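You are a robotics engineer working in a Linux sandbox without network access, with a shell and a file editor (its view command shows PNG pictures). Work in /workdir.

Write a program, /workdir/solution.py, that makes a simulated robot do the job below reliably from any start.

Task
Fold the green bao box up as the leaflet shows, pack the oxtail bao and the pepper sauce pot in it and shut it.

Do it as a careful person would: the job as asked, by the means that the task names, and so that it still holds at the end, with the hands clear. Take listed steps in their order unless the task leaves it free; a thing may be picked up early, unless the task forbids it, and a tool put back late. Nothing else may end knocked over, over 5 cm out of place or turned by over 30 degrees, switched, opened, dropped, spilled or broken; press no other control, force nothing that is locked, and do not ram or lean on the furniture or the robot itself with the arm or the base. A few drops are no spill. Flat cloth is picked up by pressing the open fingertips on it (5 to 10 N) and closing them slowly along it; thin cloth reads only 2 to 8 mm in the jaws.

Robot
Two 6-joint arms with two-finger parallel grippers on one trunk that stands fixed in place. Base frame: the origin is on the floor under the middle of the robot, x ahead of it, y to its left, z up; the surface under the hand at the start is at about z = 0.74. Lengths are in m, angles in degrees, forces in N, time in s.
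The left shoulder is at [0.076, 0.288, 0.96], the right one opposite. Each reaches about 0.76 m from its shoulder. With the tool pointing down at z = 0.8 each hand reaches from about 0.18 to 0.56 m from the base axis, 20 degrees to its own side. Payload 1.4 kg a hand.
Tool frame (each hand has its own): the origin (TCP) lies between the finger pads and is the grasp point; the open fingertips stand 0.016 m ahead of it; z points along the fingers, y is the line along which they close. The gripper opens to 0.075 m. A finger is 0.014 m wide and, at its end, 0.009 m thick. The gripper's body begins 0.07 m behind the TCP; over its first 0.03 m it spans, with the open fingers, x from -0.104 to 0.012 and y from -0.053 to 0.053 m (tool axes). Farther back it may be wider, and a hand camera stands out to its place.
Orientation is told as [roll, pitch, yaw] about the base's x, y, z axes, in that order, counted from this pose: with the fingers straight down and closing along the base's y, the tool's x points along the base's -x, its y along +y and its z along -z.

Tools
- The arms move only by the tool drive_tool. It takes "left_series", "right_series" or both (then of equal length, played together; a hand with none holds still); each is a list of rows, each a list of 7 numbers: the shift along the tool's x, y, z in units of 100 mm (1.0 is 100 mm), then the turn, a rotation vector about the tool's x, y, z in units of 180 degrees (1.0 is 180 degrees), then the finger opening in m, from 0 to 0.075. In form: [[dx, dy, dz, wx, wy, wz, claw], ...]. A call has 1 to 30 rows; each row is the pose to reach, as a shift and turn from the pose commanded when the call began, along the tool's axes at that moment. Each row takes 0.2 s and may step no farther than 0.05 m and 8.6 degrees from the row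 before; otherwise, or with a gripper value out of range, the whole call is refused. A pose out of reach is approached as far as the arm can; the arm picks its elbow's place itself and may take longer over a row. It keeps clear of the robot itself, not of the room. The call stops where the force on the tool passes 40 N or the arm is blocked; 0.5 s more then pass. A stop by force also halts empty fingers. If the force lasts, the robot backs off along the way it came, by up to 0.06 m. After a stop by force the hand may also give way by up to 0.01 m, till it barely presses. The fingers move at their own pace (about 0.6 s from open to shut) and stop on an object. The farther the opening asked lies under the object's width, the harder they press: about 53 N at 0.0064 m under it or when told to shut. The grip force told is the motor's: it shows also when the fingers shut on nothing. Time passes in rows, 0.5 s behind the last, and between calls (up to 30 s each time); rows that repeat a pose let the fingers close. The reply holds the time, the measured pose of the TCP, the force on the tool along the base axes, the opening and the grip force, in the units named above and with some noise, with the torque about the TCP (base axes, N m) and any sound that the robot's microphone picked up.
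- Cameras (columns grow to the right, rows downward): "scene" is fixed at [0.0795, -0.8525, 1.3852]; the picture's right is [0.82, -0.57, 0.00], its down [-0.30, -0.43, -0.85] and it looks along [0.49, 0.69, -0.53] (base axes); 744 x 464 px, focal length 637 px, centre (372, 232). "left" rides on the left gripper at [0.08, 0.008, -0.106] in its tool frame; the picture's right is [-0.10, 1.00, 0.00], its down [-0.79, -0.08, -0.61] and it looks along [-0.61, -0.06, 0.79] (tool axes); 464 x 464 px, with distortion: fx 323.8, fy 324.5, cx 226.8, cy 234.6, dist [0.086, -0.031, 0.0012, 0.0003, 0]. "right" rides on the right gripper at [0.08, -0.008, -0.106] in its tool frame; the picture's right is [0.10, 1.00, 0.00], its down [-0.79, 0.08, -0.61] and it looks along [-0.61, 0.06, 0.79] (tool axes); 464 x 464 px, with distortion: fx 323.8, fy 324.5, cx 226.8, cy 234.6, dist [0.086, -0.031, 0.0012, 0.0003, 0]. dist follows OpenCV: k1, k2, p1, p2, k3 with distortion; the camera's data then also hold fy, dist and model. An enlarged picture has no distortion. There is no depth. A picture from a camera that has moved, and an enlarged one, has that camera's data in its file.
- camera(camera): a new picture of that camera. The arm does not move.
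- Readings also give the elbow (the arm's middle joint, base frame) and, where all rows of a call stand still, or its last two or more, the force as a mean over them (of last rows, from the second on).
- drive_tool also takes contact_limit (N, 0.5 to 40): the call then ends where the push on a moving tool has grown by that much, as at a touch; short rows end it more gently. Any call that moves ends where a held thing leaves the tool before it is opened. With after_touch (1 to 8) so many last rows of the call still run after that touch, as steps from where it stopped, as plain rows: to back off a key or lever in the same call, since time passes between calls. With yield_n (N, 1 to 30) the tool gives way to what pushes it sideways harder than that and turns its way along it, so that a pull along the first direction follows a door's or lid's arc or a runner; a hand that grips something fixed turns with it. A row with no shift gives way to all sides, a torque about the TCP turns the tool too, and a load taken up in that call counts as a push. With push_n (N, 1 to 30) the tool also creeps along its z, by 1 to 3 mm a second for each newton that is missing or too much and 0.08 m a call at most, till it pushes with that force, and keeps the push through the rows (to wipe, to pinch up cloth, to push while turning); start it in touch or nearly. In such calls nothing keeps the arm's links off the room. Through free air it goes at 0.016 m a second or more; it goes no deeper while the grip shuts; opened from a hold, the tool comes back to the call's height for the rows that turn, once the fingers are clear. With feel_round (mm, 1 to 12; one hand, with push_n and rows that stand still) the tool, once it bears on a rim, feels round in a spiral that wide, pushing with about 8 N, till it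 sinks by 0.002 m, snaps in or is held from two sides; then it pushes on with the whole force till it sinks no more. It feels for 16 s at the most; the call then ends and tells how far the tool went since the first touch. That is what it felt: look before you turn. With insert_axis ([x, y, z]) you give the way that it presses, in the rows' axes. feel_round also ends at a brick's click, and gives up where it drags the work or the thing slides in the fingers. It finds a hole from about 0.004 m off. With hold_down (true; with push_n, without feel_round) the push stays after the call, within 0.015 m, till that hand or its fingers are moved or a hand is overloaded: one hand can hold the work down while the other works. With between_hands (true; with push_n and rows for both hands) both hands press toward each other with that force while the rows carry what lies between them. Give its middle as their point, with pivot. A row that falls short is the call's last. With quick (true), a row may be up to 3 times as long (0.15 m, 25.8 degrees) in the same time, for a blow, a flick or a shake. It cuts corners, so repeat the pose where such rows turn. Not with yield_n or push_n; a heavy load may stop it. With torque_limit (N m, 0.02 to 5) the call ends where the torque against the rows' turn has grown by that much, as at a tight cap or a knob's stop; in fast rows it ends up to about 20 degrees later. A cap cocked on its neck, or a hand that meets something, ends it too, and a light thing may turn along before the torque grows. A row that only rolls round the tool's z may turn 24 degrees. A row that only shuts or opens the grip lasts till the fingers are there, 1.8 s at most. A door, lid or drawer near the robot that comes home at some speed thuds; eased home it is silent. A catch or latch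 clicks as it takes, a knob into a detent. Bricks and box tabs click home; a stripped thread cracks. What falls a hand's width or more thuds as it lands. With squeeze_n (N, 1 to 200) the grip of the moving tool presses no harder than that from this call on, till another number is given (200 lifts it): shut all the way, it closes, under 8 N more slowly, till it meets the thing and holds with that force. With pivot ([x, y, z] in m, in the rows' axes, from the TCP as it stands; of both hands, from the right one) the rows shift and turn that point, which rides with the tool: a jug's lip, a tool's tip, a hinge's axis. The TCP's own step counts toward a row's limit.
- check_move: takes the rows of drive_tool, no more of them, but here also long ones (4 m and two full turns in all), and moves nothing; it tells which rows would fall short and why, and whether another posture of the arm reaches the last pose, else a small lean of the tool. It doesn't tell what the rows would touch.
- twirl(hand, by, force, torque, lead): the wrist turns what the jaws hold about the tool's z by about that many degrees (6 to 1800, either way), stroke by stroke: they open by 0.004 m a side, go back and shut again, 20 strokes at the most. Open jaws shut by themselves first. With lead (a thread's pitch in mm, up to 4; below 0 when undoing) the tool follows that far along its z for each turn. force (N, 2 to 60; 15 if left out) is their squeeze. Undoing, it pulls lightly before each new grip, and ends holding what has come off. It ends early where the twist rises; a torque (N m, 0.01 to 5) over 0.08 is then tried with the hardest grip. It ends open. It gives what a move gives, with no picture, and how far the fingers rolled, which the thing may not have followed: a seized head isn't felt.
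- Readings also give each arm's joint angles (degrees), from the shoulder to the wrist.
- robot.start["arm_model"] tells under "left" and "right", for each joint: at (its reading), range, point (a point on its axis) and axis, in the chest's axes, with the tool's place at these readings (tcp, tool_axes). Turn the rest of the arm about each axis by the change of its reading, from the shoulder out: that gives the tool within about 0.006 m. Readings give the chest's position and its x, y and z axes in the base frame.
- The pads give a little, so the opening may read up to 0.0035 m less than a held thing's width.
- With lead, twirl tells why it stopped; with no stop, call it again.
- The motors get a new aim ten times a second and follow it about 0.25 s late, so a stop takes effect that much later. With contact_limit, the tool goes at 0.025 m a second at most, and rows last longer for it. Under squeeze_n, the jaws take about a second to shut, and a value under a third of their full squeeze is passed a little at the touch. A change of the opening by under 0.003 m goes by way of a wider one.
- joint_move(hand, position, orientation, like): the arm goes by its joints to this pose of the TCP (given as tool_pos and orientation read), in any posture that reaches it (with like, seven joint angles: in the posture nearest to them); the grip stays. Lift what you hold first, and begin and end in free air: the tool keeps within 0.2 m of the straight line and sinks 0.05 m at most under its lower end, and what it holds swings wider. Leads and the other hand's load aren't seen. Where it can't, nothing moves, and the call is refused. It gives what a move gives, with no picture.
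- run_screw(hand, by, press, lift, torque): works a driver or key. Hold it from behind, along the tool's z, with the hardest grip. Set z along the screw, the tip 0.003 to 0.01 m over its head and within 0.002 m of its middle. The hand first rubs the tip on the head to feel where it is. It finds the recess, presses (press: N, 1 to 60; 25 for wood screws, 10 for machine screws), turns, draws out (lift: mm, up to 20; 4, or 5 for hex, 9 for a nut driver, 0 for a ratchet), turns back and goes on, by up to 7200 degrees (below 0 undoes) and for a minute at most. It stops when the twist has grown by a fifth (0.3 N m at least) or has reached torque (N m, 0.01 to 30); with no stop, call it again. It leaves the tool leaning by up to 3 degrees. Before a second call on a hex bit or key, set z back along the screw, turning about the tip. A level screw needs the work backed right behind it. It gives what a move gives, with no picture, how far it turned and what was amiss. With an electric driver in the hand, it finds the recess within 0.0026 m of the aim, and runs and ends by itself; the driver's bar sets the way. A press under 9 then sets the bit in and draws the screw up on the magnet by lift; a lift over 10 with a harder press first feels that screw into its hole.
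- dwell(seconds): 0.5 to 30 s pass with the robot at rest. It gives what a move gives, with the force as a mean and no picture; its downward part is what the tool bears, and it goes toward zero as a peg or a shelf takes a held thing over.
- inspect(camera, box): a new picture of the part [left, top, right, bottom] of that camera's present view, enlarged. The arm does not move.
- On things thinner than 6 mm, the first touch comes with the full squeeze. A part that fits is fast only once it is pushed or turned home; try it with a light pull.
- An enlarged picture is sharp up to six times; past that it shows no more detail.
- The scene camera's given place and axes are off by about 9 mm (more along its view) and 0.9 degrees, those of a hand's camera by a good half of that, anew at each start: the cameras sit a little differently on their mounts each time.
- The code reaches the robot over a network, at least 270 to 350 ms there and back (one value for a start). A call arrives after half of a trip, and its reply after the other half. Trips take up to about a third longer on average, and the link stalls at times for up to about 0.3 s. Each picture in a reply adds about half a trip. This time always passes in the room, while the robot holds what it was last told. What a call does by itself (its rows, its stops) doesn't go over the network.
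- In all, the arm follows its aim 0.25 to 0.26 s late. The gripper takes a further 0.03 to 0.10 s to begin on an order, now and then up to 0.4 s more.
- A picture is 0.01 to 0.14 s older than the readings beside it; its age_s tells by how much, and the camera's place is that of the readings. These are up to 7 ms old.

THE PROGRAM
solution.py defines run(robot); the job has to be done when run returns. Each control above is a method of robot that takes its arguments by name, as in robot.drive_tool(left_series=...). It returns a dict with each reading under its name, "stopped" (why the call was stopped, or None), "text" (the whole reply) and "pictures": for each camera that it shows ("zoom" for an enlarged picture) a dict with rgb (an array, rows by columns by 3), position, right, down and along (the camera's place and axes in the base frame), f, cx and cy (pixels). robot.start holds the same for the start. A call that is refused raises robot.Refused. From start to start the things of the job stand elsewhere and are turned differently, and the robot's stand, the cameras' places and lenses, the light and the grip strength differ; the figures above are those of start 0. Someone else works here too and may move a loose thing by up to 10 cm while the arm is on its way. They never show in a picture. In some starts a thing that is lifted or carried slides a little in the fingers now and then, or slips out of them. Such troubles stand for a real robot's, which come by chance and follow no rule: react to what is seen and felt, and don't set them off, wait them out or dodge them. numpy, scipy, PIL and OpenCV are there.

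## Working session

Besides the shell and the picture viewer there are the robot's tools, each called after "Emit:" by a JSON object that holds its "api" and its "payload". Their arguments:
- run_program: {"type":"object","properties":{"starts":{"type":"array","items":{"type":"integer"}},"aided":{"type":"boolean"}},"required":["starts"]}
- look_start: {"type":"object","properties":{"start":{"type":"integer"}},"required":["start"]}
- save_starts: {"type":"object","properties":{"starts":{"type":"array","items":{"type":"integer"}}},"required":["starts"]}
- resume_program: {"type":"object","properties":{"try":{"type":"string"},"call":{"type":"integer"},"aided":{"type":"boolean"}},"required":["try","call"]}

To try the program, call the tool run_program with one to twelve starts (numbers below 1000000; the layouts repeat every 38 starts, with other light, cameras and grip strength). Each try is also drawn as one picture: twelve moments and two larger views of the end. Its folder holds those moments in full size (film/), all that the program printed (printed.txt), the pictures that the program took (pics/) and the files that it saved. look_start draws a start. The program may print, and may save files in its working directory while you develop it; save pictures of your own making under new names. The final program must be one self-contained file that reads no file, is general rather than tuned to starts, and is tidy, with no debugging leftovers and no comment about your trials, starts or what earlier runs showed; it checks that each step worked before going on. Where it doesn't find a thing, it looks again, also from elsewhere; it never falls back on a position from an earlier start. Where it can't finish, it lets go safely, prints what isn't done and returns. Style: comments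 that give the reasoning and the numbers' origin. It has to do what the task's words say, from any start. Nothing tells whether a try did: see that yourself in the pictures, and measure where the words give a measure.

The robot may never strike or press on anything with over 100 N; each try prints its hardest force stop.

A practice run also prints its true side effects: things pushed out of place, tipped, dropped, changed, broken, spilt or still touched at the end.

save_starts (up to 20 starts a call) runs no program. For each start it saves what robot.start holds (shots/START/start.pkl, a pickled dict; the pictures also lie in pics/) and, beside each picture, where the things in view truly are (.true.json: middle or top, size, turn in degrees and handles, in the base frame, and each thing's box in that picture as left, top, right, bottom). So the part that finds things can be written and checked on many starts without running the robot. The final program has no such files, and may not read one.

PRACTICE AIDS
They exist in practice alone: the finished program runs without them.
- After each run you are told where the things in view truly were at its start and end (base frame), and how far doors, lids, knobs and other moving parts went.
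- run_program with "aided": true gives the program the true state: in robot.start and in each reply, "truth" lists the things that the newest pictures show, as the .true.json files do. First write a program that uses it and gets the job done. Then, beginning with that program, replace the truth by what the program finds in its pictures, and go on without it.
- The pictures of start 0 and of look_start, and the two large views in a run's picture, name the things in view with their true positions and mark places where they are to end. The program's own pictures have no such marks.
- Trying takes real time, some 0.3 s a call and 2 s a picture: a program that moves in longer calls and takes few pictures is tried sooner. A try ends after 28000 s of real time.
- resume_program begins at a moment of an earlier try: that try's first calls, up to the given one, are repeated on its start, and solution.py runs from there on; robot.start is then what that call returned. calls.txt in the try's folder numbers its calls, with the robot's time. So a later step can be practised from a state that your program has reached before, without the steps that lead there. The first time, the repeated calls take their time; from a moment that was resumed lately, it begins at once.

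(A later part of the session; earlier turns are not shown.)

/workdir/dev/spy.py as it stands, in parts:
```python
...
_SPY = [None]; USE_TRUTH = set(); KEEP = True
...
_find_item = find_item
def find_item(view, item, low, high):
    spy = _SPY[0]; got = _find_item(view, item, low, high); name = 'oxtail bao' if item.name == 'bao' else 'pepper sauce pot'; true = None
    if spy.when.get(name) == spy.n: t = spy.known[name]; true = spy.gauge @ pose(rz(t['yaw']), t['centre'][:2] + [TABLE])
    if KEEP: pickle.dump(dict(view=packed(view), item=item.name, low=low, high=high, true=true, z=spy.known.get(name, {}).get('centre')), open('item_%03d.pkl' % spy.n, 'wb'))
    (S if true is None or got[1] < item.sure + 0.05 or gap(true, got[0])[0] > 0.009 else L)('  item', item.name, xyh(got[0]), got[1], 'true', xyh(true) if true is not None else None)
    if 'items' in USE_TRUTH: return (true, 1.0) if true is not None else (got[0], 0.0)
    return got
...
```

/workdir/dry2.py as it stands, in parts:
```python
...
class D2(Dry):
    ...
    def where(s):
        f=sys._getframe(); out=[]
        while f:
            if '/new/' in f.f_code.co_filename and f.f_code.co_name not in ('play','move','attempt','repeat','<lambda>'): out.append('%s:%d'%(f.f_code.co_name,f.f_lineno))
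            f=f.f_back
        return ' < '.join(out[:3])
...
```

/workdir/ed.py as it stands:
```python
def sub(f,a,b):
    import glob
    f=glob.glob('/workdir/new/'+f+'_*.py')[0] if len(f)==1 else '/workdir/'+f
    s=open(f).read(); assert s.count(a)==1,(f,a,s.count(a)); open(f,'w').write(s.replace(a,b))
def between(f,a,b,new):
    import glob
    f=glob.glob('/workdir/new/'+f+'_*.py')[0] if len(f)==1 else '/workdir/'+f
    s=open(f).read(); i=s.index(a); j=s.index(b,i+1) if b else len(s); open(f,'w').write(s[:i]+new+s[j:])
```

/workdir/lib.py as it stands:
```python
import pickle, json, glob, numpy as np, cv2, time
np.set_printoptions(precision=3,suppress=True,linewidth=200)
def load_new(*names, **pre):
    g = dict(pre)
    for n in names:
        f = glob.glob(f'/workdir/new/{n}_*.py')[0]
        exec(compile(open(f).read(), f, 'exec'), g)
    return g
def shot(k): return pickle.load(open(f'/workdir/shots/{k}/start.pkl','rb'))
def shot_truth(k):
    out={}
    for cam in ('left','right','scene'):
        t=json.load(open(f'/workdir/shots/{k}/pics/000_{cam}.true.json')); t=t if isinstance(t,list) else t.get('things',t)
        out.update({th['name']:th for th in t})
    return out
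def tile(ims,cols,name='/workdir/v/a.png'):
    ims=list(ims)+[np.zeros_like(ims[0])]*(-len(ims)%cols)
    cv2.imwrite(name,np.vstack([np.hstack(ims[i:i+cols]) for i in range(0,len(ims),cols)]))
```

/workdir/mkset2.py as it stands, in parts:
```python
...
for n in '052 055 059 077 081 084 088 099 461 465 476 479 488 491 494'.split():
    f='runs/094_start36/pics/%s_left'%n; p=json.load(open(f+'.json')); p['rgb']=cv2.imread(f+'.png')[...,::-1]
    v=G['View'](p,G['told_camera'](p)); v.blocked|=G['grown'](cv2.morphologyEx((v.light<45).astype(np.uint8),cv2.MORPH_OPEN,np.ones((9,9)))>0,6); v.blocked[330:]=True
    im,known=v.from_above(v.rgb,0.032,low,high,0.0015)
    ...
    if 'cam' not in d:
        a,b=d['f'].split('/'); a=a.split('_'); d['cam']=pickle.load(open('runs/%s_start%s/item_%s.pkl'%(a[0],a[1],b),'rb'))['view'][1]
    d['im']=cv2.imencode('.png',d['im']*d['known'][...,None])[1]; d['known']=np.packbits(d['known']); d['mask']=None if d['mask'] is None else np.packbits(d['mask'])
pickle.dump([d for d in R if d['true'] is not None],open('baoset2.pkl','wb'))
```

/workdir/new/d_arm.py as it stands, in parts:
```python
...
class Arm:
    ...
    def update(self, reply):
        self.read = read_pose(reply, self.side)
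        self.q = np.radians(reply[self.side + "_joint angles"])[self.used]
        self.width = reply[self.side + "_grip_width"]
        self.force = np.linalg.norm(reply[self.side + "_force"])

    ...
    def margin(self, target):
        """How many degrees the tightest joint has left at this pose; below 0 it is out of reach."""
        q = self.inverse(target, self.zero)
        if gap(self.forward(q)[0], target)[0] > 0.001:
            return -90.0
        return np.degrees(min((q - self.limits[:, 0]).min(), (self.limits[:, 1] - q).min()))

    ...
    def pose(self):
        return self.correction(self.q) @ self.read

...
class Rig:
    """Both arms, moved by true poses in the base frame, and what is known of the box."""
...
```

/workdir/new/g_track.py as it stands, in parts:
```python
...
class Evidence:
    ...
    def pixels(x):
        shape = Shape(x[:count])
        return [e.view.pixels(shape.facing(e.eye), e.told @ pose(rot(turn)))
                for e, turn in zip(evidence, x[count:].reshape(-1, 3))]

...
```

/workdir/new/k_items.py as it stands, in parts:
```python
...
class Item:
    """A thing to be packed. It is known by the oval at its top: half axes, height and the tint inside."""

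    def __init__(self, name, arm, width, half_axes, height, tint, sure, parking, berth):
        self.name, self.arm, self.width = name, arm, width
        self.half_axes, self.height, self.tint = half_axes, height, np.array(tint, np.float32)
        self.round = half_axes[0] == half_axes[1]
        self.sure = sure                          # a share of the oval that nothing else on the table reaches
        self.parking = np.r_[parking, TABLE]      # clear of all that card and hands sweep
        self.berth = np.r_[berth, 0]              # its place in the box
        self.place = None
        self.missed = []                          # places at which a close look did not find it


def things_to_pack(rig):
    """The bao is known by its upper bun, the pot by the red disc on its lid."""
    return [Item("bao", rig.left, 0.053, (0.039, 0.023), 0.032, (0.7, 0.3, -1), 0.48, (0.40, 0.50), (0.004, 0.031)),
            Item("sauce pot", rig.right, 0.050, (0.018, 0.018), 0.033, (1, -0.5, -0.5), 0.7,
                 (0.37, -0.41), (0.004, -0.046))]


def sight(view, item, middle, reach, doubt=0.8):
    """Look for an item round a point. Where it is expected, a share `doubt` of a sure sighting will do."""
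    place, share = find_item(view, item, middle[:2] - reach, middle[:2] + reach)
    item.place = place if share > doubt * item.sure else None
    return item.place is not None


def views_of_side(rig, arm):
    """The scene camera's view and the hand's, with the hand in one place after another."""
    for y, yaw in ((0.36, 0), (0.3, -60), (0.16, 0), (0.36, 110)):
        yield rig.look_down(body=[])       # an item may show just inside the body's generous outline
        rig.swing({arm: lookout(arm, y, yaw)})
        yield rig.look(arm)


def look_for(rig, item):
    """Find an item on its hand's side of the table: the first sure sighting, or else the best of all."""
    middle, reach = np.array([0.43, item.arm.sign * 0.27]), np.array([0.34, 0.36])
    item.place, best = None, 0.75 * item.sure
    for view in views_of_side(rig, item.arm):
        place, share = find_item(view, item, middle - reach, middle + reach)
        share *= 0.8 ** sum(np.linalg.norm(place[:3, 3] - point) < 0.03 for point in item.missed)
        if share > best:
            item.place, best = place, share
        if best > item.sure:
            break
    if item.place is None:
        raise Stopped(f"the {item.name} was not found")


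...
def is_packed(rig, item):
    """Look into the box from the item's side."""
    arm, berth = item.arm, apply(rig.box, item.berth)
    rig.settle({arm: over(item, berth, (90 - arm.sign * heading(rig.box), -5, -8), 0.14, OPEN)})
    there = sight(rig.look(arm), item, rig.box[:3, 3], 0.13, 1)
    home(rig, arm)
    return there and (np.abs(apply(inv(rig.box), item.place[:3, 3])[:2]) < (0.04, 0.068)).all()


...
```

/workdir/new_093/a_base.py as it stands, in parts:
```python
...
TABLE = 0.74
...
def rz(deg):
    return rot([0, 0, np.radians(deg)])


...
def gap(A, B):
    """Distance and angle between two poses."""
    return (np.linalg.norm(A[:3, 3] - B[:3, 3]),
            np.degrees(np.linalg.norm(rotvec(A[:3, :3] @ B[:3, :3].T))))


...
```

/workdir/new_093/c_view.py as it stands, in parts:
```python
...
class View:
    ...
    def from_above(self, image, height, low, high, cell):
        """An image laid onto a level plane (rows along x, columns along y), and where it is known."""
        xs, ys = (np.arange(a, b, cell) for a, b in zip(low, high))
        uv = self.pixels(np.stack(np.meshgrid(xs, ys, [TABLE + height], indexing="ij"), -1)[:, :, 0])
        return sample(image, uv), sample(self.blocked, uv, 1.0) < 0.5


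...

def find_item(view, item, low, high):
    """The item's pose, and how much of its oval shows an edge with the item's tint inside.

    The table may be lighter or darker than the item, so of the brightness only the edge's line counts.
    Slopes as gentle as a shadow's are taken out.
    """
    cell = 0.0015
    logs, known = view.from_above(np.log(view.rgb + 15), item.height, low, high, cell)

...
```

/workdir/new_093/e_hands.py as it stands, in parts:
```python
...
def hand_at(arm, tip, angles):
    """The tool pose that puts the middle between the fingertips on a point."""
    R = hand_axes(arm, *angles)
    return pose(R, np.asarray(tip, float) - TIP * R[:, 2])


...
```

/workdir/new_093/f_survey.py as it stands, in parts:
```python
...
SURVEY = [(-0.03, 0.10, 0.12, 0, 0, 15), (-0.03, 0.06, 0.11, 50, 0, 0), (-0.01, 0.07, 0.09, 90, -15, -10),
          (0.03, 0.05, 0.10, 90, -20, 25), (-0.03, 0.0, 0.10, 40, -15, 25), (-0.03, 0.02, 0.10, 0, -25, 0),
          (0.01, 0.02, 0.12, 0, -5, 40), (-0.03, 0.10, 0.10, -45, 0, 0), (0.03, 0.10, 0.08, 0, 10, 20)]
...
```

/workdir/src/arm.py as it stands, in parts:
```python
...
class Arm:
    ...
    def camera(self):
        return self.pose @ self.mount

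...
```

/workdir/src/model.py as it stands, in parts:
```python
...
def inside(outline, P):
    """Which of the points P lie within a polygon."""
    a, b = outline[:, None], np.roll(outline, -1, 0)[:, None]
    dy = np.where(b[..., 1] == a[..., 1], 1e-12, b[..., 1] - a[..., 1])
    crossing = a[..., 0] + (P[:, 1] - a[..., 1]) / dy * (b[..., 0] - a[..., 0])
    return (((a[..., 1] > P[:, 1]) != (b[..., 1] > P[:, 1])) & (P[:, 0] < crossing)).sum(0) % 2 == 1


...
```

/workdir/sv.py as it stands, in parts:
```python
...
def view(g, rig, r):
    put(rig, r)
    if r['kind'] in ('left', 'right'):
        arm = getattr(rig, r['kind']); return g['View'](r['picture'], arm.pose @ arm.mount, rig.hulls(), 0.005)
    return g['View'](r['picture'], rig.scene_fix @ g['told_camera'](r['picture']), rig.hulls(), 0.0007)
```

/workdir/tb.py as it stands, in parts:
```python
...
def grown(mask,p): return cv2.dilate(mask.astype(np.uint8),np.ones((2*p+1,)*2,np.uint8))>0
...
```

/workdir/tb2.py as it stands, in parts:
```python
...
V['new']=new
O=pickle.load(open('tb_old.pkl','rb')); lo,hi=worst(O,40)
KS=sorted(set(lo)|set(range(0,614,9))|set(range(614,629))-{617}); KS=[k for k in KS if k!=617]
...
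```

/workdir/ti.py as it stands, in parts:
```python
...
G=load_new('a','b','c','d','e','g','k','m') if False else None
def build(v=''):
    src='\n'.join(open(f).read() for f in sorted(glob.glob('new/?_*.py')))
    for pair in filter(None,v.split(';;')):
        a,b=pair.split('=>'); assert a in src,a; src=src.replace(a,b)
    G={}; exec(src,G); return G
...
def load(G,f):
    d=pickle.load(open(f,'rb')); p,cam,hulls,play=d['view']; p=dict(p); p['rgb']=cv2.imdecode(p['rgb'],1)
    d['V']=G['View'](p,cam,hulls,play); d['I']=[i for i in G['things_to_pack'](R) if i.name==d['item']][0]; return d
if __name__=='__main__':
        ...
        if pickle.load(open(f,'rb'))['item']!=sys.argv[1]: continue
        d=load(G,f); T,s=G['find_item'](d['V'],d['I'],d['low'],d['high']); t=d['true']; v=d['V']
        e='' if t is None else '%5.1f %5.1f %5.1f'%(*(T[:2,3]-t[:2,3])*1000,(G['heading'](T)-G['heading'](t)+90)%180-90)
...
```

View /workdir/v/a.png

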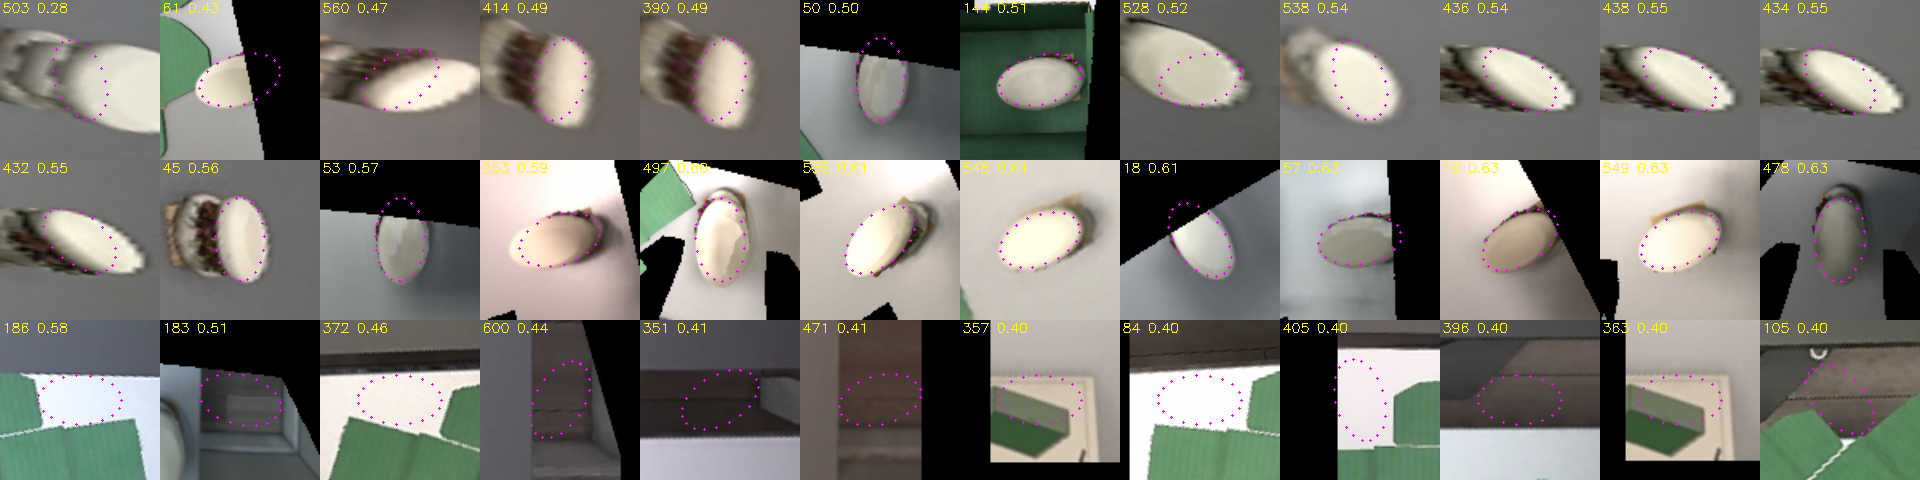

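```bash
cd /workdir; cp -r new new_094; python3 - <<'E'
from ed import *
between('c','def find_item(',None,'''def find_item(view, item, middle, reach):
    """The item's pose, and its score: up to 0.7 for an edge all round its oval, 0.3 for its tint inside.

    The table may be lighter or darker than the item, so of the brightness only the edge's line counts.
    Slopes as gentle as a shadow's are taken out.
    """
    cell, low, high = 0.0015, middle[:2] - reach, middle[:2] + reach
    logs, known = view.from_above(np.log(view.rgb + 15), item.height, low, high, cell)
    plain = known & (view.from_above(view.card, item.height, low, high, cell)[0] < 0.5)
    tint, light, size = logs @ item.tint, logs.mean(2), np.array(item.half_axes) / cell
    if not plain.any():
        return None, 0.0

    def band(image, fine, wide):
        return cv2.GaussianBlur(image, (0, 0), fine) - cv2.GaussianBlur(image, (0, 0), wide)

    def slope(image, faint):       # as a complex number, of length 1 on a clear edge
        rows, columns = np.gradient(image)
        return (rows + 1j * columns) / np.sqrt(rows ** 2 + columns ** 2 + faint ** 2) * ~grown(~known, 3)

    inward, line = slope(band(tint, 1.3, 6), 0.008), slope(band(light, 0.8, 3), 0.01) ** 2
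    line += 0.7 * inward ** 2 * (1 - np.abs(line))
    maps = [cv2.GaussianBlur(part.astype(np.float32), (0, 0), 0.8)
            for z in (0.25 * inward, 0.45 * line) for part in (z.real, z.imag)]
    # The grey table has the least tint. The brown floor has some too, but is under half as bright.
    tinted = np.clip((cv2.GaussianBlur(tint, (0, 0), 1.5) - np.percentile(tint[plain], 35) - 0.03) / 0.04, 0, 1)
    tinted *= plain * np.clip((light - np.percentile(light[plain], 70) + 1.0) / 0.3, 0, 1)
    blob = 0.4 * cv2.dilate(band(tinted.astype(np.float32), size[1] / 2, size[1] * 2), np.ones((13, 13)))

    sight = np.r_[middle[:2], TABLE + item.height] - view.camera[:3, 3]
    circle = np.exp(1j * np.linspace(0, 2 * np.pi, 96, endpoint=False))
    circle, best = np.array([circle.real, circle.imag]), (-1, None)
    for turn in np.arange(0, 180, 180 if item.round else 5):
        # Seen aslant, a domed top is drawn out along the line of sight.
        axes = np.c_[rz(turn)[:2, :2] * size[:2], np.clip(sight[:2] / sight[2], -2.5, 2.5) * size[2]]
        oval = np.linalg.cholesky(axes @ axes.T)
        normal = -np.exp(1j * np.angle([1, 1j] @ np.linalg.solve(oval.T, circle)))
        cells, score = tuple(np.round(oval @ circle + 36).astype(int)), blob
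        for image, wanted in zip(maps, (normal.real, normal.imag, (normal ** 2).real, (normal ** 2).imag)):
            kernel = np.zeros((73, 73), np.float32)
            np.add.at(kernel, cells, wanted / len(wanted))
            score = score + cv2.filter2D(image, -1, kernel, borderType=cv2.BORDER_CONSTANT)
        _, top, _, (column, row) = cv2.minMaxLoc(score)
        if top > best[0]:
            best = top, pose(rz(turn), np.r_[low + np.array([row, column]) * cell, TABLE])
    return best[1], best[0]
''')
sub('k','(0.039, 0.023), 0.032,','(0.040, 0.025, 0.011), 0.032,')
sub('k','(0.018, 0.018), 0.033,','(0.018, 0.018, 0), 0.033,')
E
cat > tb4.py <<'E'
from ti import *
import json
from multiprocessing import Pool
cv2.setNumThreads(1)
name=sys.argv[1]; G=build(sys.argv[2] if sys.argv[2:] else '')
if name=='bao':
    S=pickle.load(open('baoset2.pkl','rb')); O=pickle.load(open('tb_old.pkl','rb')); A=np.array(list(O.values()))
    lo=list(np.argsort(np.where(A[:,1]>0.93,A[:,0],9))[:30]); hi=list(np.argsort(-np.nan_to_num(A[:,5]))[:10])+[600,351,471,372,144]
    inbox=[k for k,d in enumerate(S) if abs(d['true'][1,3])<0.08][::3]
    ks=[k for k in sorted(set(lo+hi+inbox+list(range(0,614,12))+list(range(614,629)))) if k!=617]
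    def path(k): a,b=S[k]['f'].split('/'); a=a.split('_'); return 'runs/%s_start%s/item_%s.pkl'%(a[0],a[1],b) if len(a)>1 else 'runs/094_start36/pics/%s_left'%b
    jobs=[(k,path(k),k in hi or k%48==0) for k in ks]
else:
    fs=[f for f in sorted(glob.glob('runs/0[89]*/item_*.pkl')) if pickle.load(open(f,'rb'))['item']!='bao']
    jobs=[(k,f,k%12==0) for k,f in enumerate(fs) if k%2==0]
def one(job):
    k,f,false=job
    if f.endswith('pkl'): d=load(G,f); v,I,t=d['V'],d['I'],d['true']
    else:
        p=json.load(open(f+'.json')); p['rgb']=cv2.imread(f+'.png')[...,::-1]; v=G['View'](p,G['told_camera'](p)); v.blocked|=G['grown'](cv2.morphologyEx((v.light<45).astype(np.uint8),cv2.MORPH_OPEN,np.ones((9,9)))>0,6); v.blocked[330:]=True
        I=G['things_to_pack'](R)[0]; t=S[k]['true']
    if t is None: return None
    P=G['apply'](t,G['corners']((-.046,.046) if not I.round else (-.027,.027),(-.03,.03),(0,0.043))); uv=v.pixels(G['apply'](t,G['corners']((-.02,.02),(-.015,.015),[.032])))
    vis=1-G['sample'](v.blocked,uv[None],1.0).mean()
    T,s=G['find_item'](v,I,t[:3,3],0.13); e=np.r_[(T[:2,3]-t[:2,3])*1000,0 if I.round or not f.endswith('pkl') else (G['heading'](T)-G['heading'](t)+90)%180-90] if T is not None else np.full(3,99.)
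    def tile(T,s):
        c=T[:2,3]; im,known=v.from_above(v.rgb,I.height,c-0.075,c+0.0749,0.001); im=np.clip(im,0,255).astype(np.uint8)[...,::-1].copy(); im[~known]//=2
        a=np.linspace(0,6.28,24); Q=G['apply'](T,np.c_[np.c_[np.cos(a),np.sin(a)]*I.half_axes[:2],a*0])[:,:2]
        for p in (Q-c+0.075)*1000: cv2.circle(im,(int(p[1]),int(p[0])),1,(255,0,255),-1)
        cv2.putText(im,'%d %.2f'%(k,s),(2,12),0,0.45,(0,255,255),1); return im[:150,:150]
    r=dict(k=k,s=s,e=e,vis=vis,tile=tile(T if T is not None else t,s),o=np.nan,h=v.camera[2,3]-.74,rough=not f.endswith('pkl'),inbox=abs(t[1,3])<0.08); u=(t[:2,3]-v.camera[:2,3]); r['along']=e[:2]@u/np.linalg.norm(u)
    if false or r['inbox'] and k%2==0:
        m=np.zeros(v.blocked.shape,np.uint8); cv2.fillConvexPoly(m,cv2.convexHull(v.pixels(P).astype(np.int32)),1); v.blocked=v.blocked|(m>0)
        T,o=G['find_item'](v,I,*((np.array([0.43,0.27 if name=='bao' else -0.27]),np.array([0.34,0.36])) if false else (t[:3,3],0.13)))
        if T is not None: T,o2=G['find_item'](v,I,T[:3,3],0.1)
        if T is not None: r.update(o=o2,o1=o,ftile=tile(T,o2))
    return r
with Pool(2) as p: Rs=[r for r in p.map(one,jobs,2) if r]
good=[r for r in Rs if r['vis']>0.99]; s=np.array([r['s'] for r in good]); F=sorted([r for r in Rs if r['o']>0],key=lambda r:-r['o'])
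print(len(Rs),'true',np.percentile(s,[0,2,10,50]).round(2),'false',[(r['k'],round(r['o'],2),round(r['o1'],2)) for r in F[:8]])
c=[r for r in good if r['h']<0.3 and not r['rough'] and np.abs(r['e'][:2]).max()<16]
print('close: min',min(r['s'] for r in c),'err',np.abs([r['e'] for r in c]).mean(0).round(1),np.abs([r['e'] for r in c]).max(0).round(1),'along %.1f sd %.1f'%(np.mean([r['along'] for r in c]),np.std([r['along'] for r in c])))
print('wrong',[(r['k'],round(r['s'],2),r['e'].round().tolist()) for r in good if np.abs(r['e'][:2]).max()>=16]); print('36',[round(r['s'],2) for r in Rs if r['rough']]); print('inbox',sorted(round(r['s'],2) for r in good if r['inbox'])[:8],'false',[round(r['o'],2) for r in F if r['inbox']][:5])
T=[r['tile'] for r in sorted(good,key=lambda r:r['s'])[:24]]+[r['ftile'] for r in F[:12]]
cv2.imwrite('v/a.png',np.vstack([np.hstack(T[k:k+12]) for k in range(0,36,12)]))
E
time python3 tb4.py bao
```

```text
115 true [0.41 0.49 0.59 0.72] false [(np.int64(186), 0.53, 0.52), (600, 0.52, 0.4), (np.int64(105), 0.45, 0.45), (np.int64(363), 0.44, 0.47), (471, 0.43, 0.47), (np.int64(183), 0.43, 0.53), (96, 0.43, 0.34), (np.int64(357), 0.43, 0.45)]
close: min 0.5643841028213501 err [3.5 3.3 5.4] [13.  12.5 26.1] along -2.1 sd 4.9
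wrong [(np.int64(390), 0.49, [-26.0, -60.0, -3.0]), (np.int64(414), 0.49, [-26.0, -60.0, -3.0]), (np.int64(560), 0.45, [-15.0, -91.0, 1.0])]
36 [0.73, 0.72, 0.7, 0.75, 0.73, 0.72, 0.73, 0.72, 0.67, 0.73, 0.76, 0.73, 0.69, 0.66]
inbox [0.65, 0.74, 0.74, 0.74, 0.75, 0.75, 0.75, 0.75] false [0.4, 0.32, 0.25, 0.24, 0.22]
real	1m13.192s
user	2m18.596s
sys	0m1.615s
```

View /workdir/v/a.png

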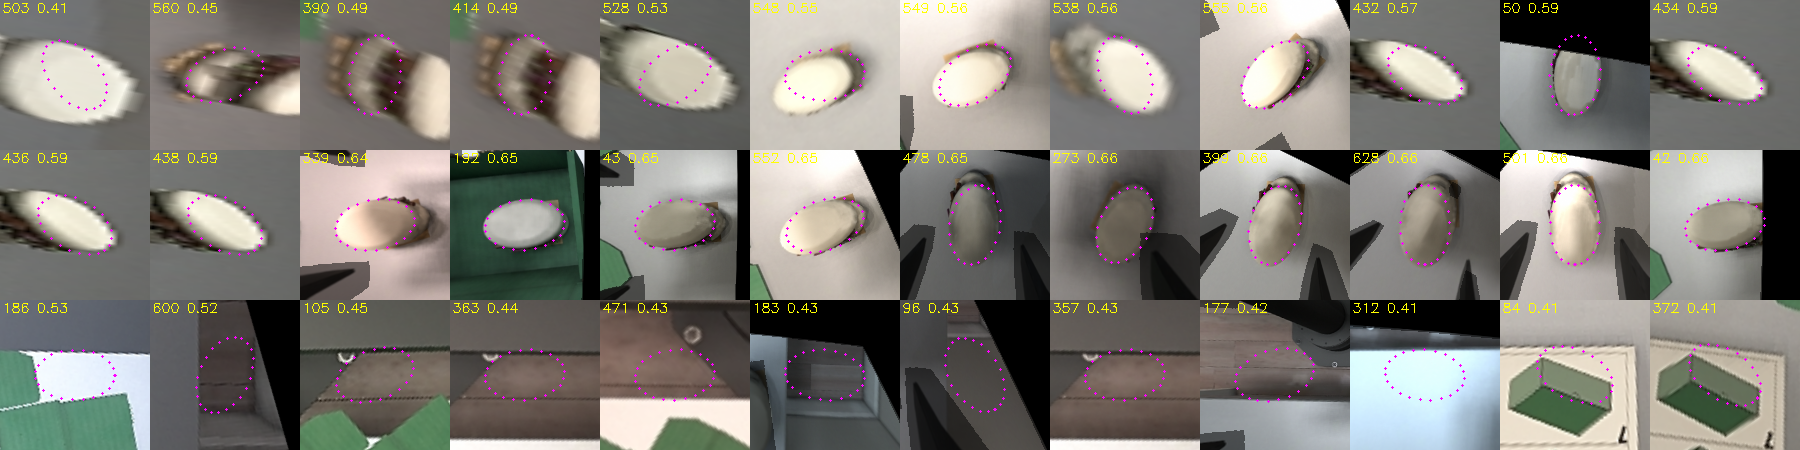

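```bash
cd /workdir; cat > tb5.py <<'E'
from ti import *
from multiprocessing import Pool
cv2.setNumThreads(1)
S=pickle.load(open('baoset2.pkl','rb')); O=pickle.load(open('tb_old.pkl','rb'))
def path(k): a,b=S[k]['f'].split('/'); a=a.split('_'); return 'runs/%s_start%s/item_%s.pkl'%(a[0],a[1],b)
ks=[k for k in range(614) if S[k]['h']<0.22 and O[k][1]>0.97 and abs(S[k]['true'][1,3])>0.1 and S[k]['f'][:3]>='083']
ks=sorted(set(ks[::4])|set(sorted(ks,key=lambda k:O[k][0])[:25])); print(len(ks))
Gs=[build(v) for v in sys.argv[1:]]
def err(T,t): D=Gs[0]['inv'](t)@T; return np.r_[D[:2,3]*1000,(Gs[0]['heading'](D)+90)%180-90]
def one(k):
    d=load(Gs[0],path(k)); t=d['true']; out=[np.r_[O[k][0],t[:2,:2].T@O[k][2:4],O[k][4]]]
    for G in Gs: T,s=G['find_item'](d['V'],G['things_to_pack'](R)[0],t[:3,3],0.075); out.append(np.r_[s,err(T,t)])
    return out
with Pool(2) as p: A=np.array(p.map(one,ks))
for n,a in zip(['old']+sys.argv[1:],A.transpose(1,0,2)): print(n[-50:],'| s',np.percentile(a[:,0],[0,5,50]).round(2),'mean',np.abs(a[:,1:]).mean(0).round(1),'95',np.percentile(np.abs(a[:,1:]),95,axis=0).round(1),'max',np.abs(a[:,1:]).max(0).round(1))
E
A='(0.040, 0.025, 0.011), 0.032'; time python3 tb5.py '' "$A=>(0.039, 0.0245, 0.009), 0.032" "$A=>(0.040, 0.025, 0.009), 0.030" "$A=>(0.041, 0.026, 0.010), 0.028" "$A=>(0.039, 0.025, 0.011), 0.030" "$A=>(0.038, 0.025, 0.010), 0.032"
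```

```text
97
old | s [0.4  0.44 0.56] mean [ 3.7  3.2 10.6] 95 [ 8.8  7.5 22.3] max [21.6 11.5 30.1]
 | s [0.55 0.64 0.71] mean [4.  2.7 5.2] 95 [11.5  6.7 17.2] max [16.1 10.4 21.1]
.025, 0.011), 0.032=>(0.039, 0.0245, 0.009), 0.032 | s [0.54 0.64 0.72] mean [3.5 2.7 6.8] 95 [ 9.7  7.7 17.3] max [16.6 10.2 26.1]
0.025, 0.011), 0.032=>(0.040, 0.025, 0.009), 0.030 | s [0.54 0.64 0.72] mean [3.3 2.7 6.8] 95 [ 9.6  6.8 15.3] max [15.2 10.2 26.1]
0.025, 0.011), 0.032=>(0.041, 0.026, 0.010), 0.028 | s [0.53 0.64 0.71] mean [3.9 2.5 5.4] 95 [10.8  6.  14.3] max [12.6 10.  21.1]
0.025, 0.011), 0.032=>(0.039, 0.025, 0.011), 0.030 | s [0.54 0.64 0.72] mean [3.3 2.6 7. ] 95 [10.8  6.8 14.3] max [15.2 10.  26.1]
0.025, 0.011), 0.032=>(0.038, 0.025, 0.010), 0.032 | s [0.54 0.64 0.71] mean [3.7 2.9 7.5] 95 [ 9.5  7.7 15.6] max [18.5 11.7 22.2]
real	1m16.238s
user	2m21.882s
sys	0m1.927s
```

```bash
cd /workdir; python3 - <<'E'
from ed import *
sub('k','(0.040, 0.025, 0.011), 0.032,','(0.040, 0.025, 0.009), 0.030,')
E
time python3 tb4.py pot
```

```text
310 true [0.27 0.77 0.8  0.91] false [(78, 0.58, 0.57), (406, 0.57, 0.5), (50, 0.56, 0.56), (268, 0.56, 0.54), (190, 0.56, 0.55), (424, 0.56, 0.54), (150, 0.56, 0.55), (550, 0.56, 0.54)]
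close: min 0.26974156498908997 err [3.3 2.3 0. ] [14.5 11.5  0. ] along -1.9 sd 3.5
wrong [(158, 0.97, [5.0, -24.0, 0.0]), (172, 0.95, [-21.0, 1.0, 0.0])]
36 []
inbox [0.77, 0.77, 0.78, 0.78, 0.78, 0.79, 0.79, 0.79] false [0.58, 0.57, 0.56, 0.56, 0.56]
real	0m23.391s
user	0m32.645s
sys	0m3.920s
```

View /workdir/v/a.png

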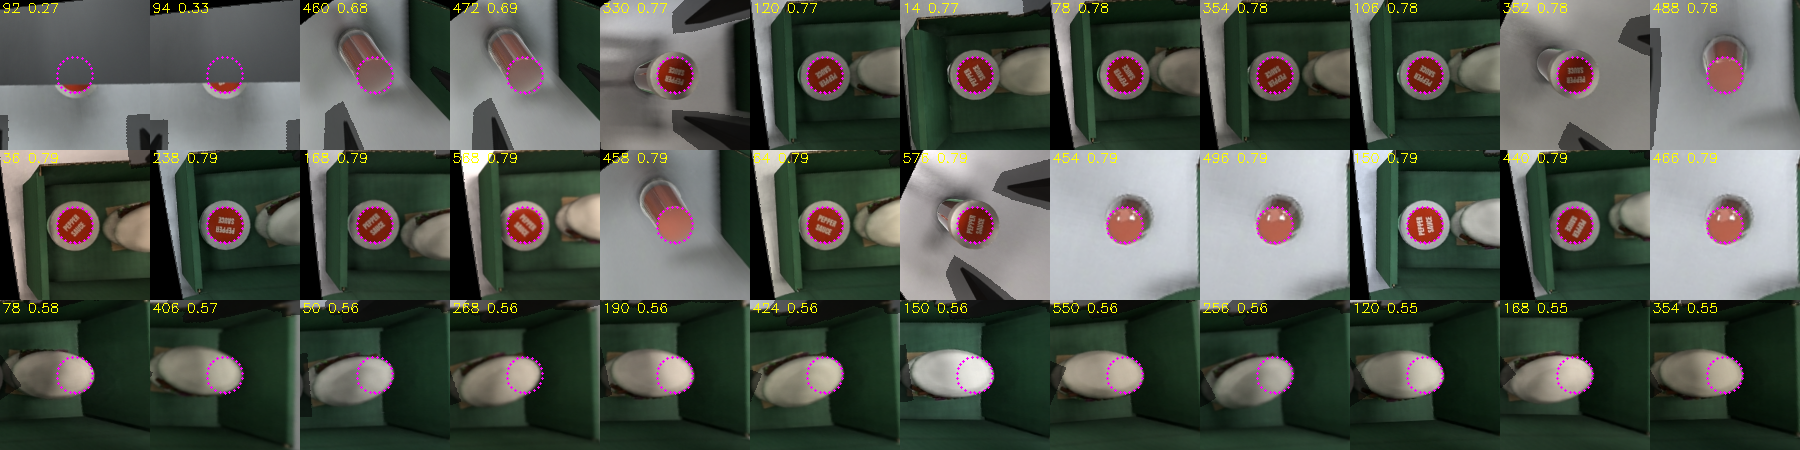

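```bash
cd /workdir; python3 - <<'E'
from ed import *
sub('k','(1, -0.5, -0.5), 0.7,','(0.2, -0.1, -0.1), 0.68,')
E
python3 tb4.py pot
```

```text
310 true [0.23 0.75 0.79 0.89] false [(384, 0.41, 0.41), (228, 0.39, 0.4), (336, 0.38, 0.37), (360, 0.34, 0.22), (612, 0.33, 0.31), (0, 0.33, 0.19), (96, 0.33, 0.32), (564, 0.32, 0.31)]
close: min 0.22703537344932556 err [3.3 2.3 0. ] [14.5 11.5  0. ] along -1.9 sd 3.5
wrong [(158, 0.96, [5.0, -24.0, 0.0]), (172, 0.92, [-21.0, 1.0, 0.0]), (460, 0.53, [-28.0, -19.0, 0.0])]
36 []
inbox [0.79, 0.79, 0.79, 0.8, 0.8, 0.8, 0.8, 0.8] false [0.29, 0.28, 0.28, 0.28, 0.28]
```

View /workdir/v/a.png

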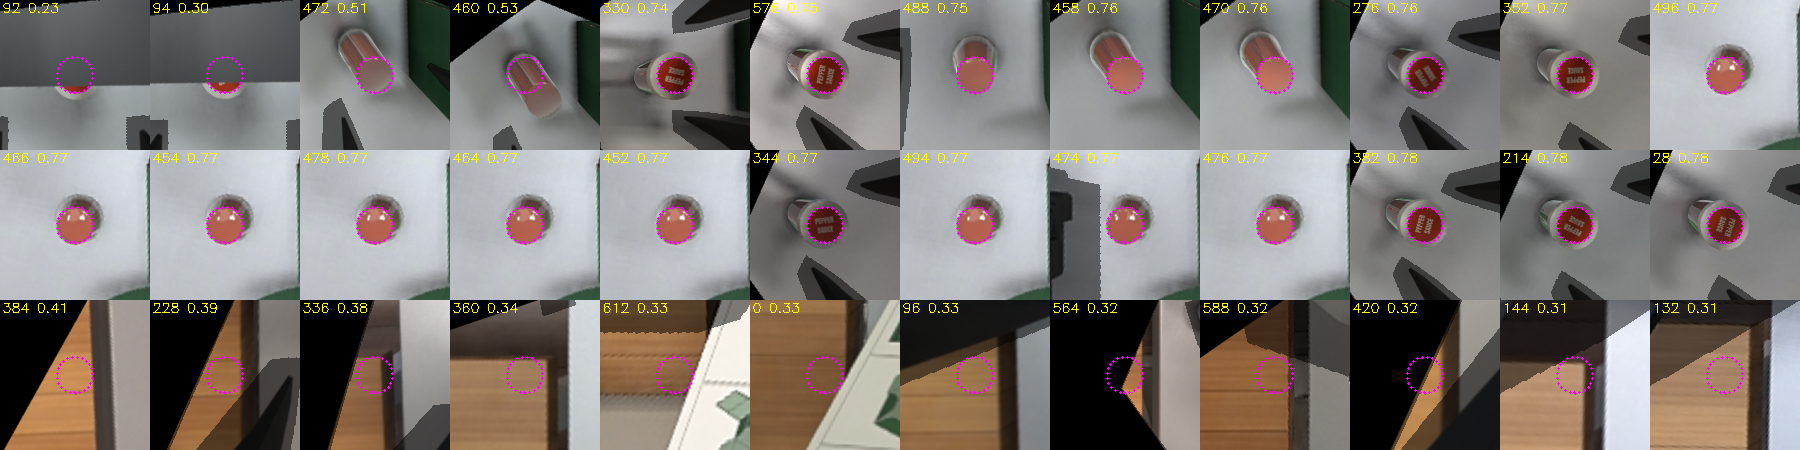

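```bash
cd /workdir; python3 - <<'E'
from ed import *
sub('c','''        return None, 0.0
''','''        return pose(None, middle), 0.0
''')
sub('k','''It is known by the oval at its top: half axes, height and the tint inside."""''','''It is known by its top: a dome's half axes, its height and its tint."""''')
sub('k','''# a share of the oval that nothing else on the table reaches''','''# a score that nothing else on the table reaches''')
sub('k','''    return [Item("bao", rig.left, 0.053, (0.040, 0.025, 0.009), 0.030, (0.7, 0.3, -1), 0.48, (0.40, 0.50), (0.004, 0.031)),
            Item("sauce pot", rig.right, 0.050, (0.018, 0.018, 0), 0.033, (0.2, -0.1, -0.1), 0.68,
                 (0.37, -0.41), (0.004, -0.046))]''','''    return [Item("bao", rig.left, 0.053, (0.040, 0.025, 0.009), 0.030, (0.7, 0.3, -1), 0.58,
                 (0.40, 0.50), (0.004, 0.031)),
            Item("sauce pot", rig.right, 0.050, (0.018, 0.018, 0), 0.033, (0.2, -0.1, -0.1), 0.64,
                 (0.37, -0.41), (0.004, -0.046))]''')
between('k','def sight(','def views_of_side','''def sight(view, item, middle, reach, doubt=0.8):
    """Look for an item round a point. Where it is expected, a share `doubt` of a sure score will do."""
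    place, score = find_item(view, item, middle, reach)
    item.place = place if score > doubt * item.sure else None
    return item.place is not None


''')
between('k','    middle, reach = np.array([0.43','        if best > item.sure','''    middle, reach = np.array([0.43, item.arm.sign * 0.27, TABLE]), np.array([0.34, 0.36])
    item.place, best = None, 0.75 * item.sure
    for view in views_of_side(rig, item.arm):
        place = find_item(view, item, middle, reach)[0]
        place, score = find_item(view, item, place[:3, 3], 0.13)       # again, along the right line of sight
        score *= 0.8 ** sum(np.linalg.norm(place[:3, 3] - point) < 0.03 for point in item.missed)
        if score > best:
            item.place, best = place, score
''')
sub('k','rig.box[:3, 3], 0.13, 1)','rig.box[:3, 3], 0.13, 0.9)')
sub('dev/spy.py','def find_item(view, item, low, high):\n    spy = _SPY[0]; got = _find_item(view, item, low, high);','def find_item(view, item, middle, reach):\n    spy = _SPY[0]; got = _find_item(view, item, middle, reach); low, high = middle[:2] - reach, middle[:2] + reach;')
sub('dev/spy.py','got[1] < item.sure + 0.05 or gap(true, got[0])[0] > 0.009','got[1] < item.sure + 0.02 or gap(true, got[0])[0] > 0.014')
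E
cat > tb6.py <<'E'
# wide search in every saved start's scene picture
from ti import *
from lib import shot, shot_truth
import json
from multiprocessing import Pool
cv2.setNumThreads(1); G=build()
def one(job):
    name,f,tf=job; p=json.load(open(f+'.json')); p['rgb']=cv2.imread(f+'.png')[...,::-1]; v=G['View'](p,G['told_camera'](p)); out=name
    for I,sg in zip(G['things_to_pack'](R),(1,-1)):
        T,s0=G['find_item'](v,I,np.array([.43,sg*.27,.74]),np.array([.34,.36])); T,s=G['find_item'](v,I,T[:3,3],0.13)
        c=T[:2,3]; im,known=v.from_above(v.rgb,I.height,c-0.06,c+0.0599,0.0015); im=np.clip(im,0,255).astype(np.uint8)[...,::-1].copy()[:80,:80]
        cv2.putText(im,'%s %.2f'%(name,s),(1,10),0,0.38,(0,255,255),1); yield_.append(im)
    r=np.hstack(yield_); yield_.clear(); return r
yield_=[]
jobs=[]
for d in sorted(glob.glob('runs/08[3458]_*')+glob.glob('runs/09[234]_*')):
    fs=sorted(glob.glob(d+'/pics/0[3-9]*_scene.png'))
    if fs: jobs.append((d.split('start')[1][:4],fs[0][:-4],None))
jobs=jobs[-60:]
with Pool(2) as p: T=p.map(one,jobs)
while len(T)%10: T.append(T[0]*0)
cv2.imwrite('v/a.png',np.vstack([np.hstack(T[k:k+10]) for k in range(0,len(T),10)]))
E
time python3 tb6.py
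```

```text
real	1m5.938s
user	2m2.260s
sys	0m2.079s
```

View /workdir/v/a.png

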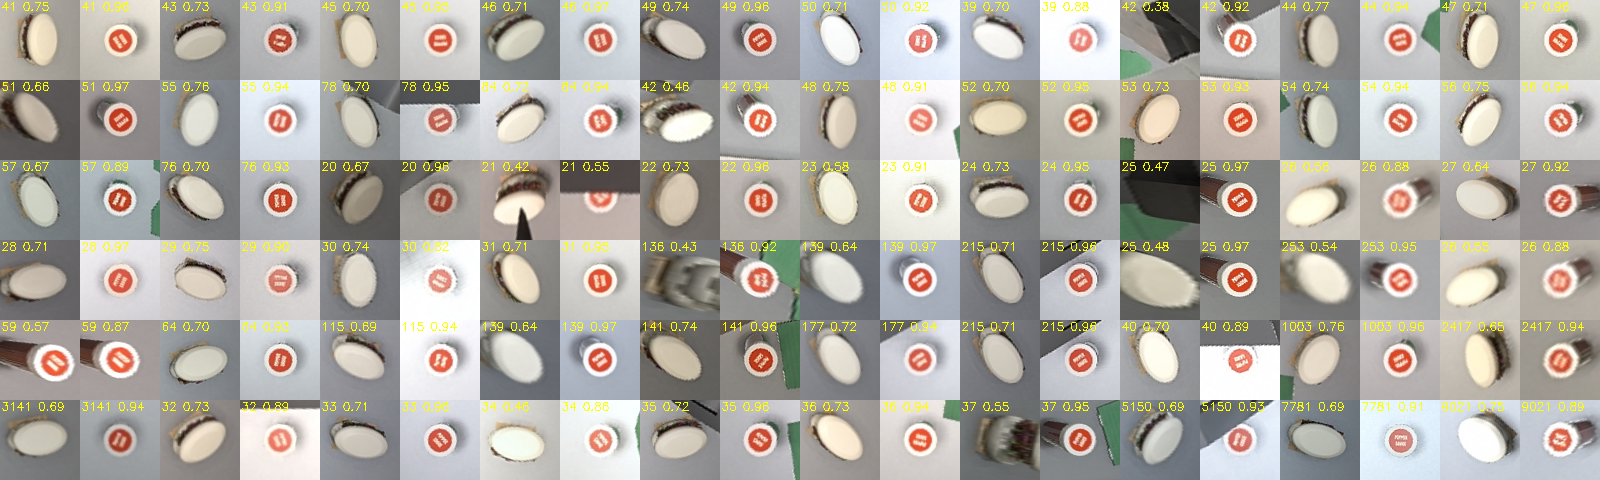

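```bash
cd /workdir; python3 - <<'E'
from ed import *
sub('c','''    # The grey table has the least tint. The brown floor has some too, but is under half as bright.
    tinted = np.clip((cv2.GaussianBlur(tint, (0, 0), 1.5) - np.percentile(tint[plain], 35) - 0.03) / 0.04, 0, 1)
    tinted *= plain * np.clip((light - np.percentile(light[plain], 70) + 1.0) / 0.3, 0, 1)
''','''    # An item has 0.1 to 0.35 more tint than the grey table. The floor has too, but is under half as bright.
    tinted = np.interp(cv2.GaussianBlur(tint, (0, 0), 1.5) - np.percentile(tint[plain], 35),
                       (0.03, 0.07, 0.45, 0.6), (0, 1, 1, 0))
    tinted *= plain * np.clip((light - np.percentile(light[plain], 70) + 1.0) / 0.3, 0, 1)
''')
sub('k','place[:3, 3], 0.13)       # again','place[:3, 3], 0.09)       # again')
E
cat > tb7.py <<'E'
from ti import *
from multiprocessing import Pool
cv2.setNumThreads(1); Gs=[build('(0, 1, 1, 0)=>(0, 1, 1, 1)'),build()]
fs=[f for f in sorted(glob.glob('runs/0[89]*/item_*.pkl')) if pickle.load(open(f,'rb'))['item']!='bao'][::9]
def one(f):
    d=load(Gs[0],f)
    if d['true'] is None or abs(d['true'][1,3])<0.1: return [np.nan]*4
    return [G['find_item'](d['V'],I,d['true'][:3,3],0.09)[1] for G in Gs for I in G['things_to_pack'](R)]
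with Pool(2) as p: A=np.array(p.map(one,fs))
print(np.nanpercentile(A,[0,5,50,90,100],axis=0).round(2))
E
python3 tb7.py; python3 tb5.py '' 
```

```text
[[0.   0.   0.   0.  ]
 [0.09 0.09 0.09 0.09]
 [0.47 0.88 0.38 0.88]
 [0.52 0.96 0.44 0.96]
 [0.58 0.97 0.54 0.97]]
97
old | s [0.4  0.44 0.56] mean [ 3.7  3.2 10.6] 95 [ 8.8  7.5 22.3] max [21.6 11.5 30.1]
 | s [0.54 0.64 0.72] mean [3.3 2.7 6.8] 95 [ 9.6  6.8 15.3] max [15.2 10.2 26.1]
```

```bash
cd /workdir; cat > t_reach.py <<'E'
from dry2 import *
import json,re
rig=Rig(D2(shot(0)))
B={}
for k in list(range(114,146)):
    t={x['name']:x for x in shot_truth(k)} if isinstance(shot_truth(k),list) else shot_truth(k)
    b=t['green bao box']; B[k%38]=(b['centre'][0],b['centre'][1],b['yaw']+90)
B[34]=(0.518,-0.158,105)
def count(arm,m): return sum(arm.margin(hand_at(arm,m+[x,arm.sign*y,z],a))>4 for x,y,z,*a in SURVEY)
for k,(x,y,h) in sorted(B.items()):
    print(k,'%.2f %.2f %.0f'%(x,y,(h+180)%360-180),[count(a,np.array([max(x,.36),a.sign*max(a.sign*y,-.09),TABLE])) for a in rig.arms],end=' | ')
print()
for x in (0.36,0.40,0.44,0.48,0.52,0.56): print(x,[count(rig.left,np.array([x,y,TABLE])) for y in (-0.12,-0.09,-0.05,0,0.05,0.1,0.2)])
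E
python3 t_reach.py
```

```text
0 0.37 -0.07 6 [np.int64(8), np.int64(9)] | 1 0.35 0.08 0 [np.int64(9), np.int64(8)] | 2 0.45 0.20 -3 [np.int64(7), np.int64(6)] | 3 0.44 0.12 -51 [np.int64(8), np.int64(6)] | 4 0.43 -0.02 -6 [np.int64(8), np.int64(8)] | 5 0.39 0.14 8 [np.int64(8), np.int64(8)] | 6 0.36 0.11 -20 [np.int64(9), np.int64(8)] | 7 0.46 0.03 40 [np.int64(7), np.int64(7)] | 8 0.43 -0.00 -58 [np.int64(8), np.int64(8)] | 9 0.39 0.11 -11 [np.int64(8), np.int64(8)] | 10 0.44 -0.03 12 [np.int64(8), np.int64(8)] | 11 0.45 -0.03 11 [np.int64(7), np.int64(8)] | 12 0.32 0.01 12 [np.int64(9), np.int64(8)] | 13 0.43 -0.01 -31 [np.int64(8), np.int64(8)] | 14 0.40 0.05 24 [np.int64(8), np.int64(8)] | 15 0.38 0.09 -4 [np.int64(8), np.int64(8)] | 16 0.45 0.07 32 [np.int64(8), np.int64(6)] | 17 0.39 -0.06 -32 [np.int64(8), np.int64(8)] | 18 0.39 0.07 40 [np.int64(8), np.int64(8)] | 19 0.42 0.04 -2 [np.int64(8), np.int64(8)] | 20 0.30 -0.01 32 [np.int64(8), np.int64(9)] | 21 0.36 0.27 -31 [np.int64(8), np.int64(8)] | 22 0.31 -0.06 -11 [np.int64(8), np.int64(9)] | 23 0.32 -0.01 -1 [np.int64(8), np.int64(9)] | 24 0.45 0.18 132 [np.int64(7), np.int64(6)] | 25 0.32 0.07 32 [np.int64(9), np.int64(8)] | 26 0.45 0.11 -67 [np.int64(8), np.int64(6)] | 27 0.44 0.03 9 [np.int64(8), np.int64(8)] | 28 0.42 0.06 -38 [np.int64(8), np.int64(8)] | 29 0.48 0.04 31 [np.int64(7), np.int64(6)] | 30 0.39 -0.12 11 [np.int64(8), np.int64(8)] | 31 0.41 0.06 29 [np.int64(8), np.int64(8)] | 34 0.52 -0.16 105 [np.int64(2), np.int64(7)] | 
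0.36 [np.int64(8), np.int64(8), np.int64(8), np.int64(9), np.int64(9), np.int64(9), np.int64(9)]
0.4 [np.int64(7), np.int64(8), np.int64(8), np.int64(8), np.int64(8), np.int64(8), np.int64(8)]
0.44 [np.int64(6), np.int64(6), np.int64(8), np.int64(8), np.int64(8), np.int64(8), np.int64(8)]
0.48 [np.int64(5), np.int64(5), np.int64(6), np.int64(7), np.int64(7), np.int64(7), np.int64(7)]
0.52 [np.int64(1), np.int64(2), np.int64(5), np.int64(5), np.int64(6), np.int64(7), np.int64(7)]
0.56 [0, 0, np.int64(2), np.int64(2), np.int64(2), np.int64(3), np.int64(4)]
```

Emit:
{"api": "save_starts", "payload": {"starts": [32,33,34,35,36,37,72]}}

```text
shots/32: start.pkl, pics/000_scene.true.json, pics/000_right.true.json, pics/000_left.true.json
shots/33: start.pkl, pics/000_scene.true.json, pics/000_right.true.json, pics/000_left.true.json
shots/34: start.pkl, pics/000_scene.true.json, pics/000_right.true.json, pics/000_left.true.json
shots/35: start.pkl, pics/000_scene.true.json, pics/000_right.true.json, pics/000_left.true.json
shots/36: start.pkl, pics/000_scene.true.json, pics/000_right.true.json, pics/000_left.true.json
shots/37: start.pkl, pics/000_scene.true.json, pics/000_right.true.json, pics/000_left.true.json
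shots/72: start.pkl, pics/000_scene.true.json, pics/000_right.true.json, pics/000_left.true.json
```

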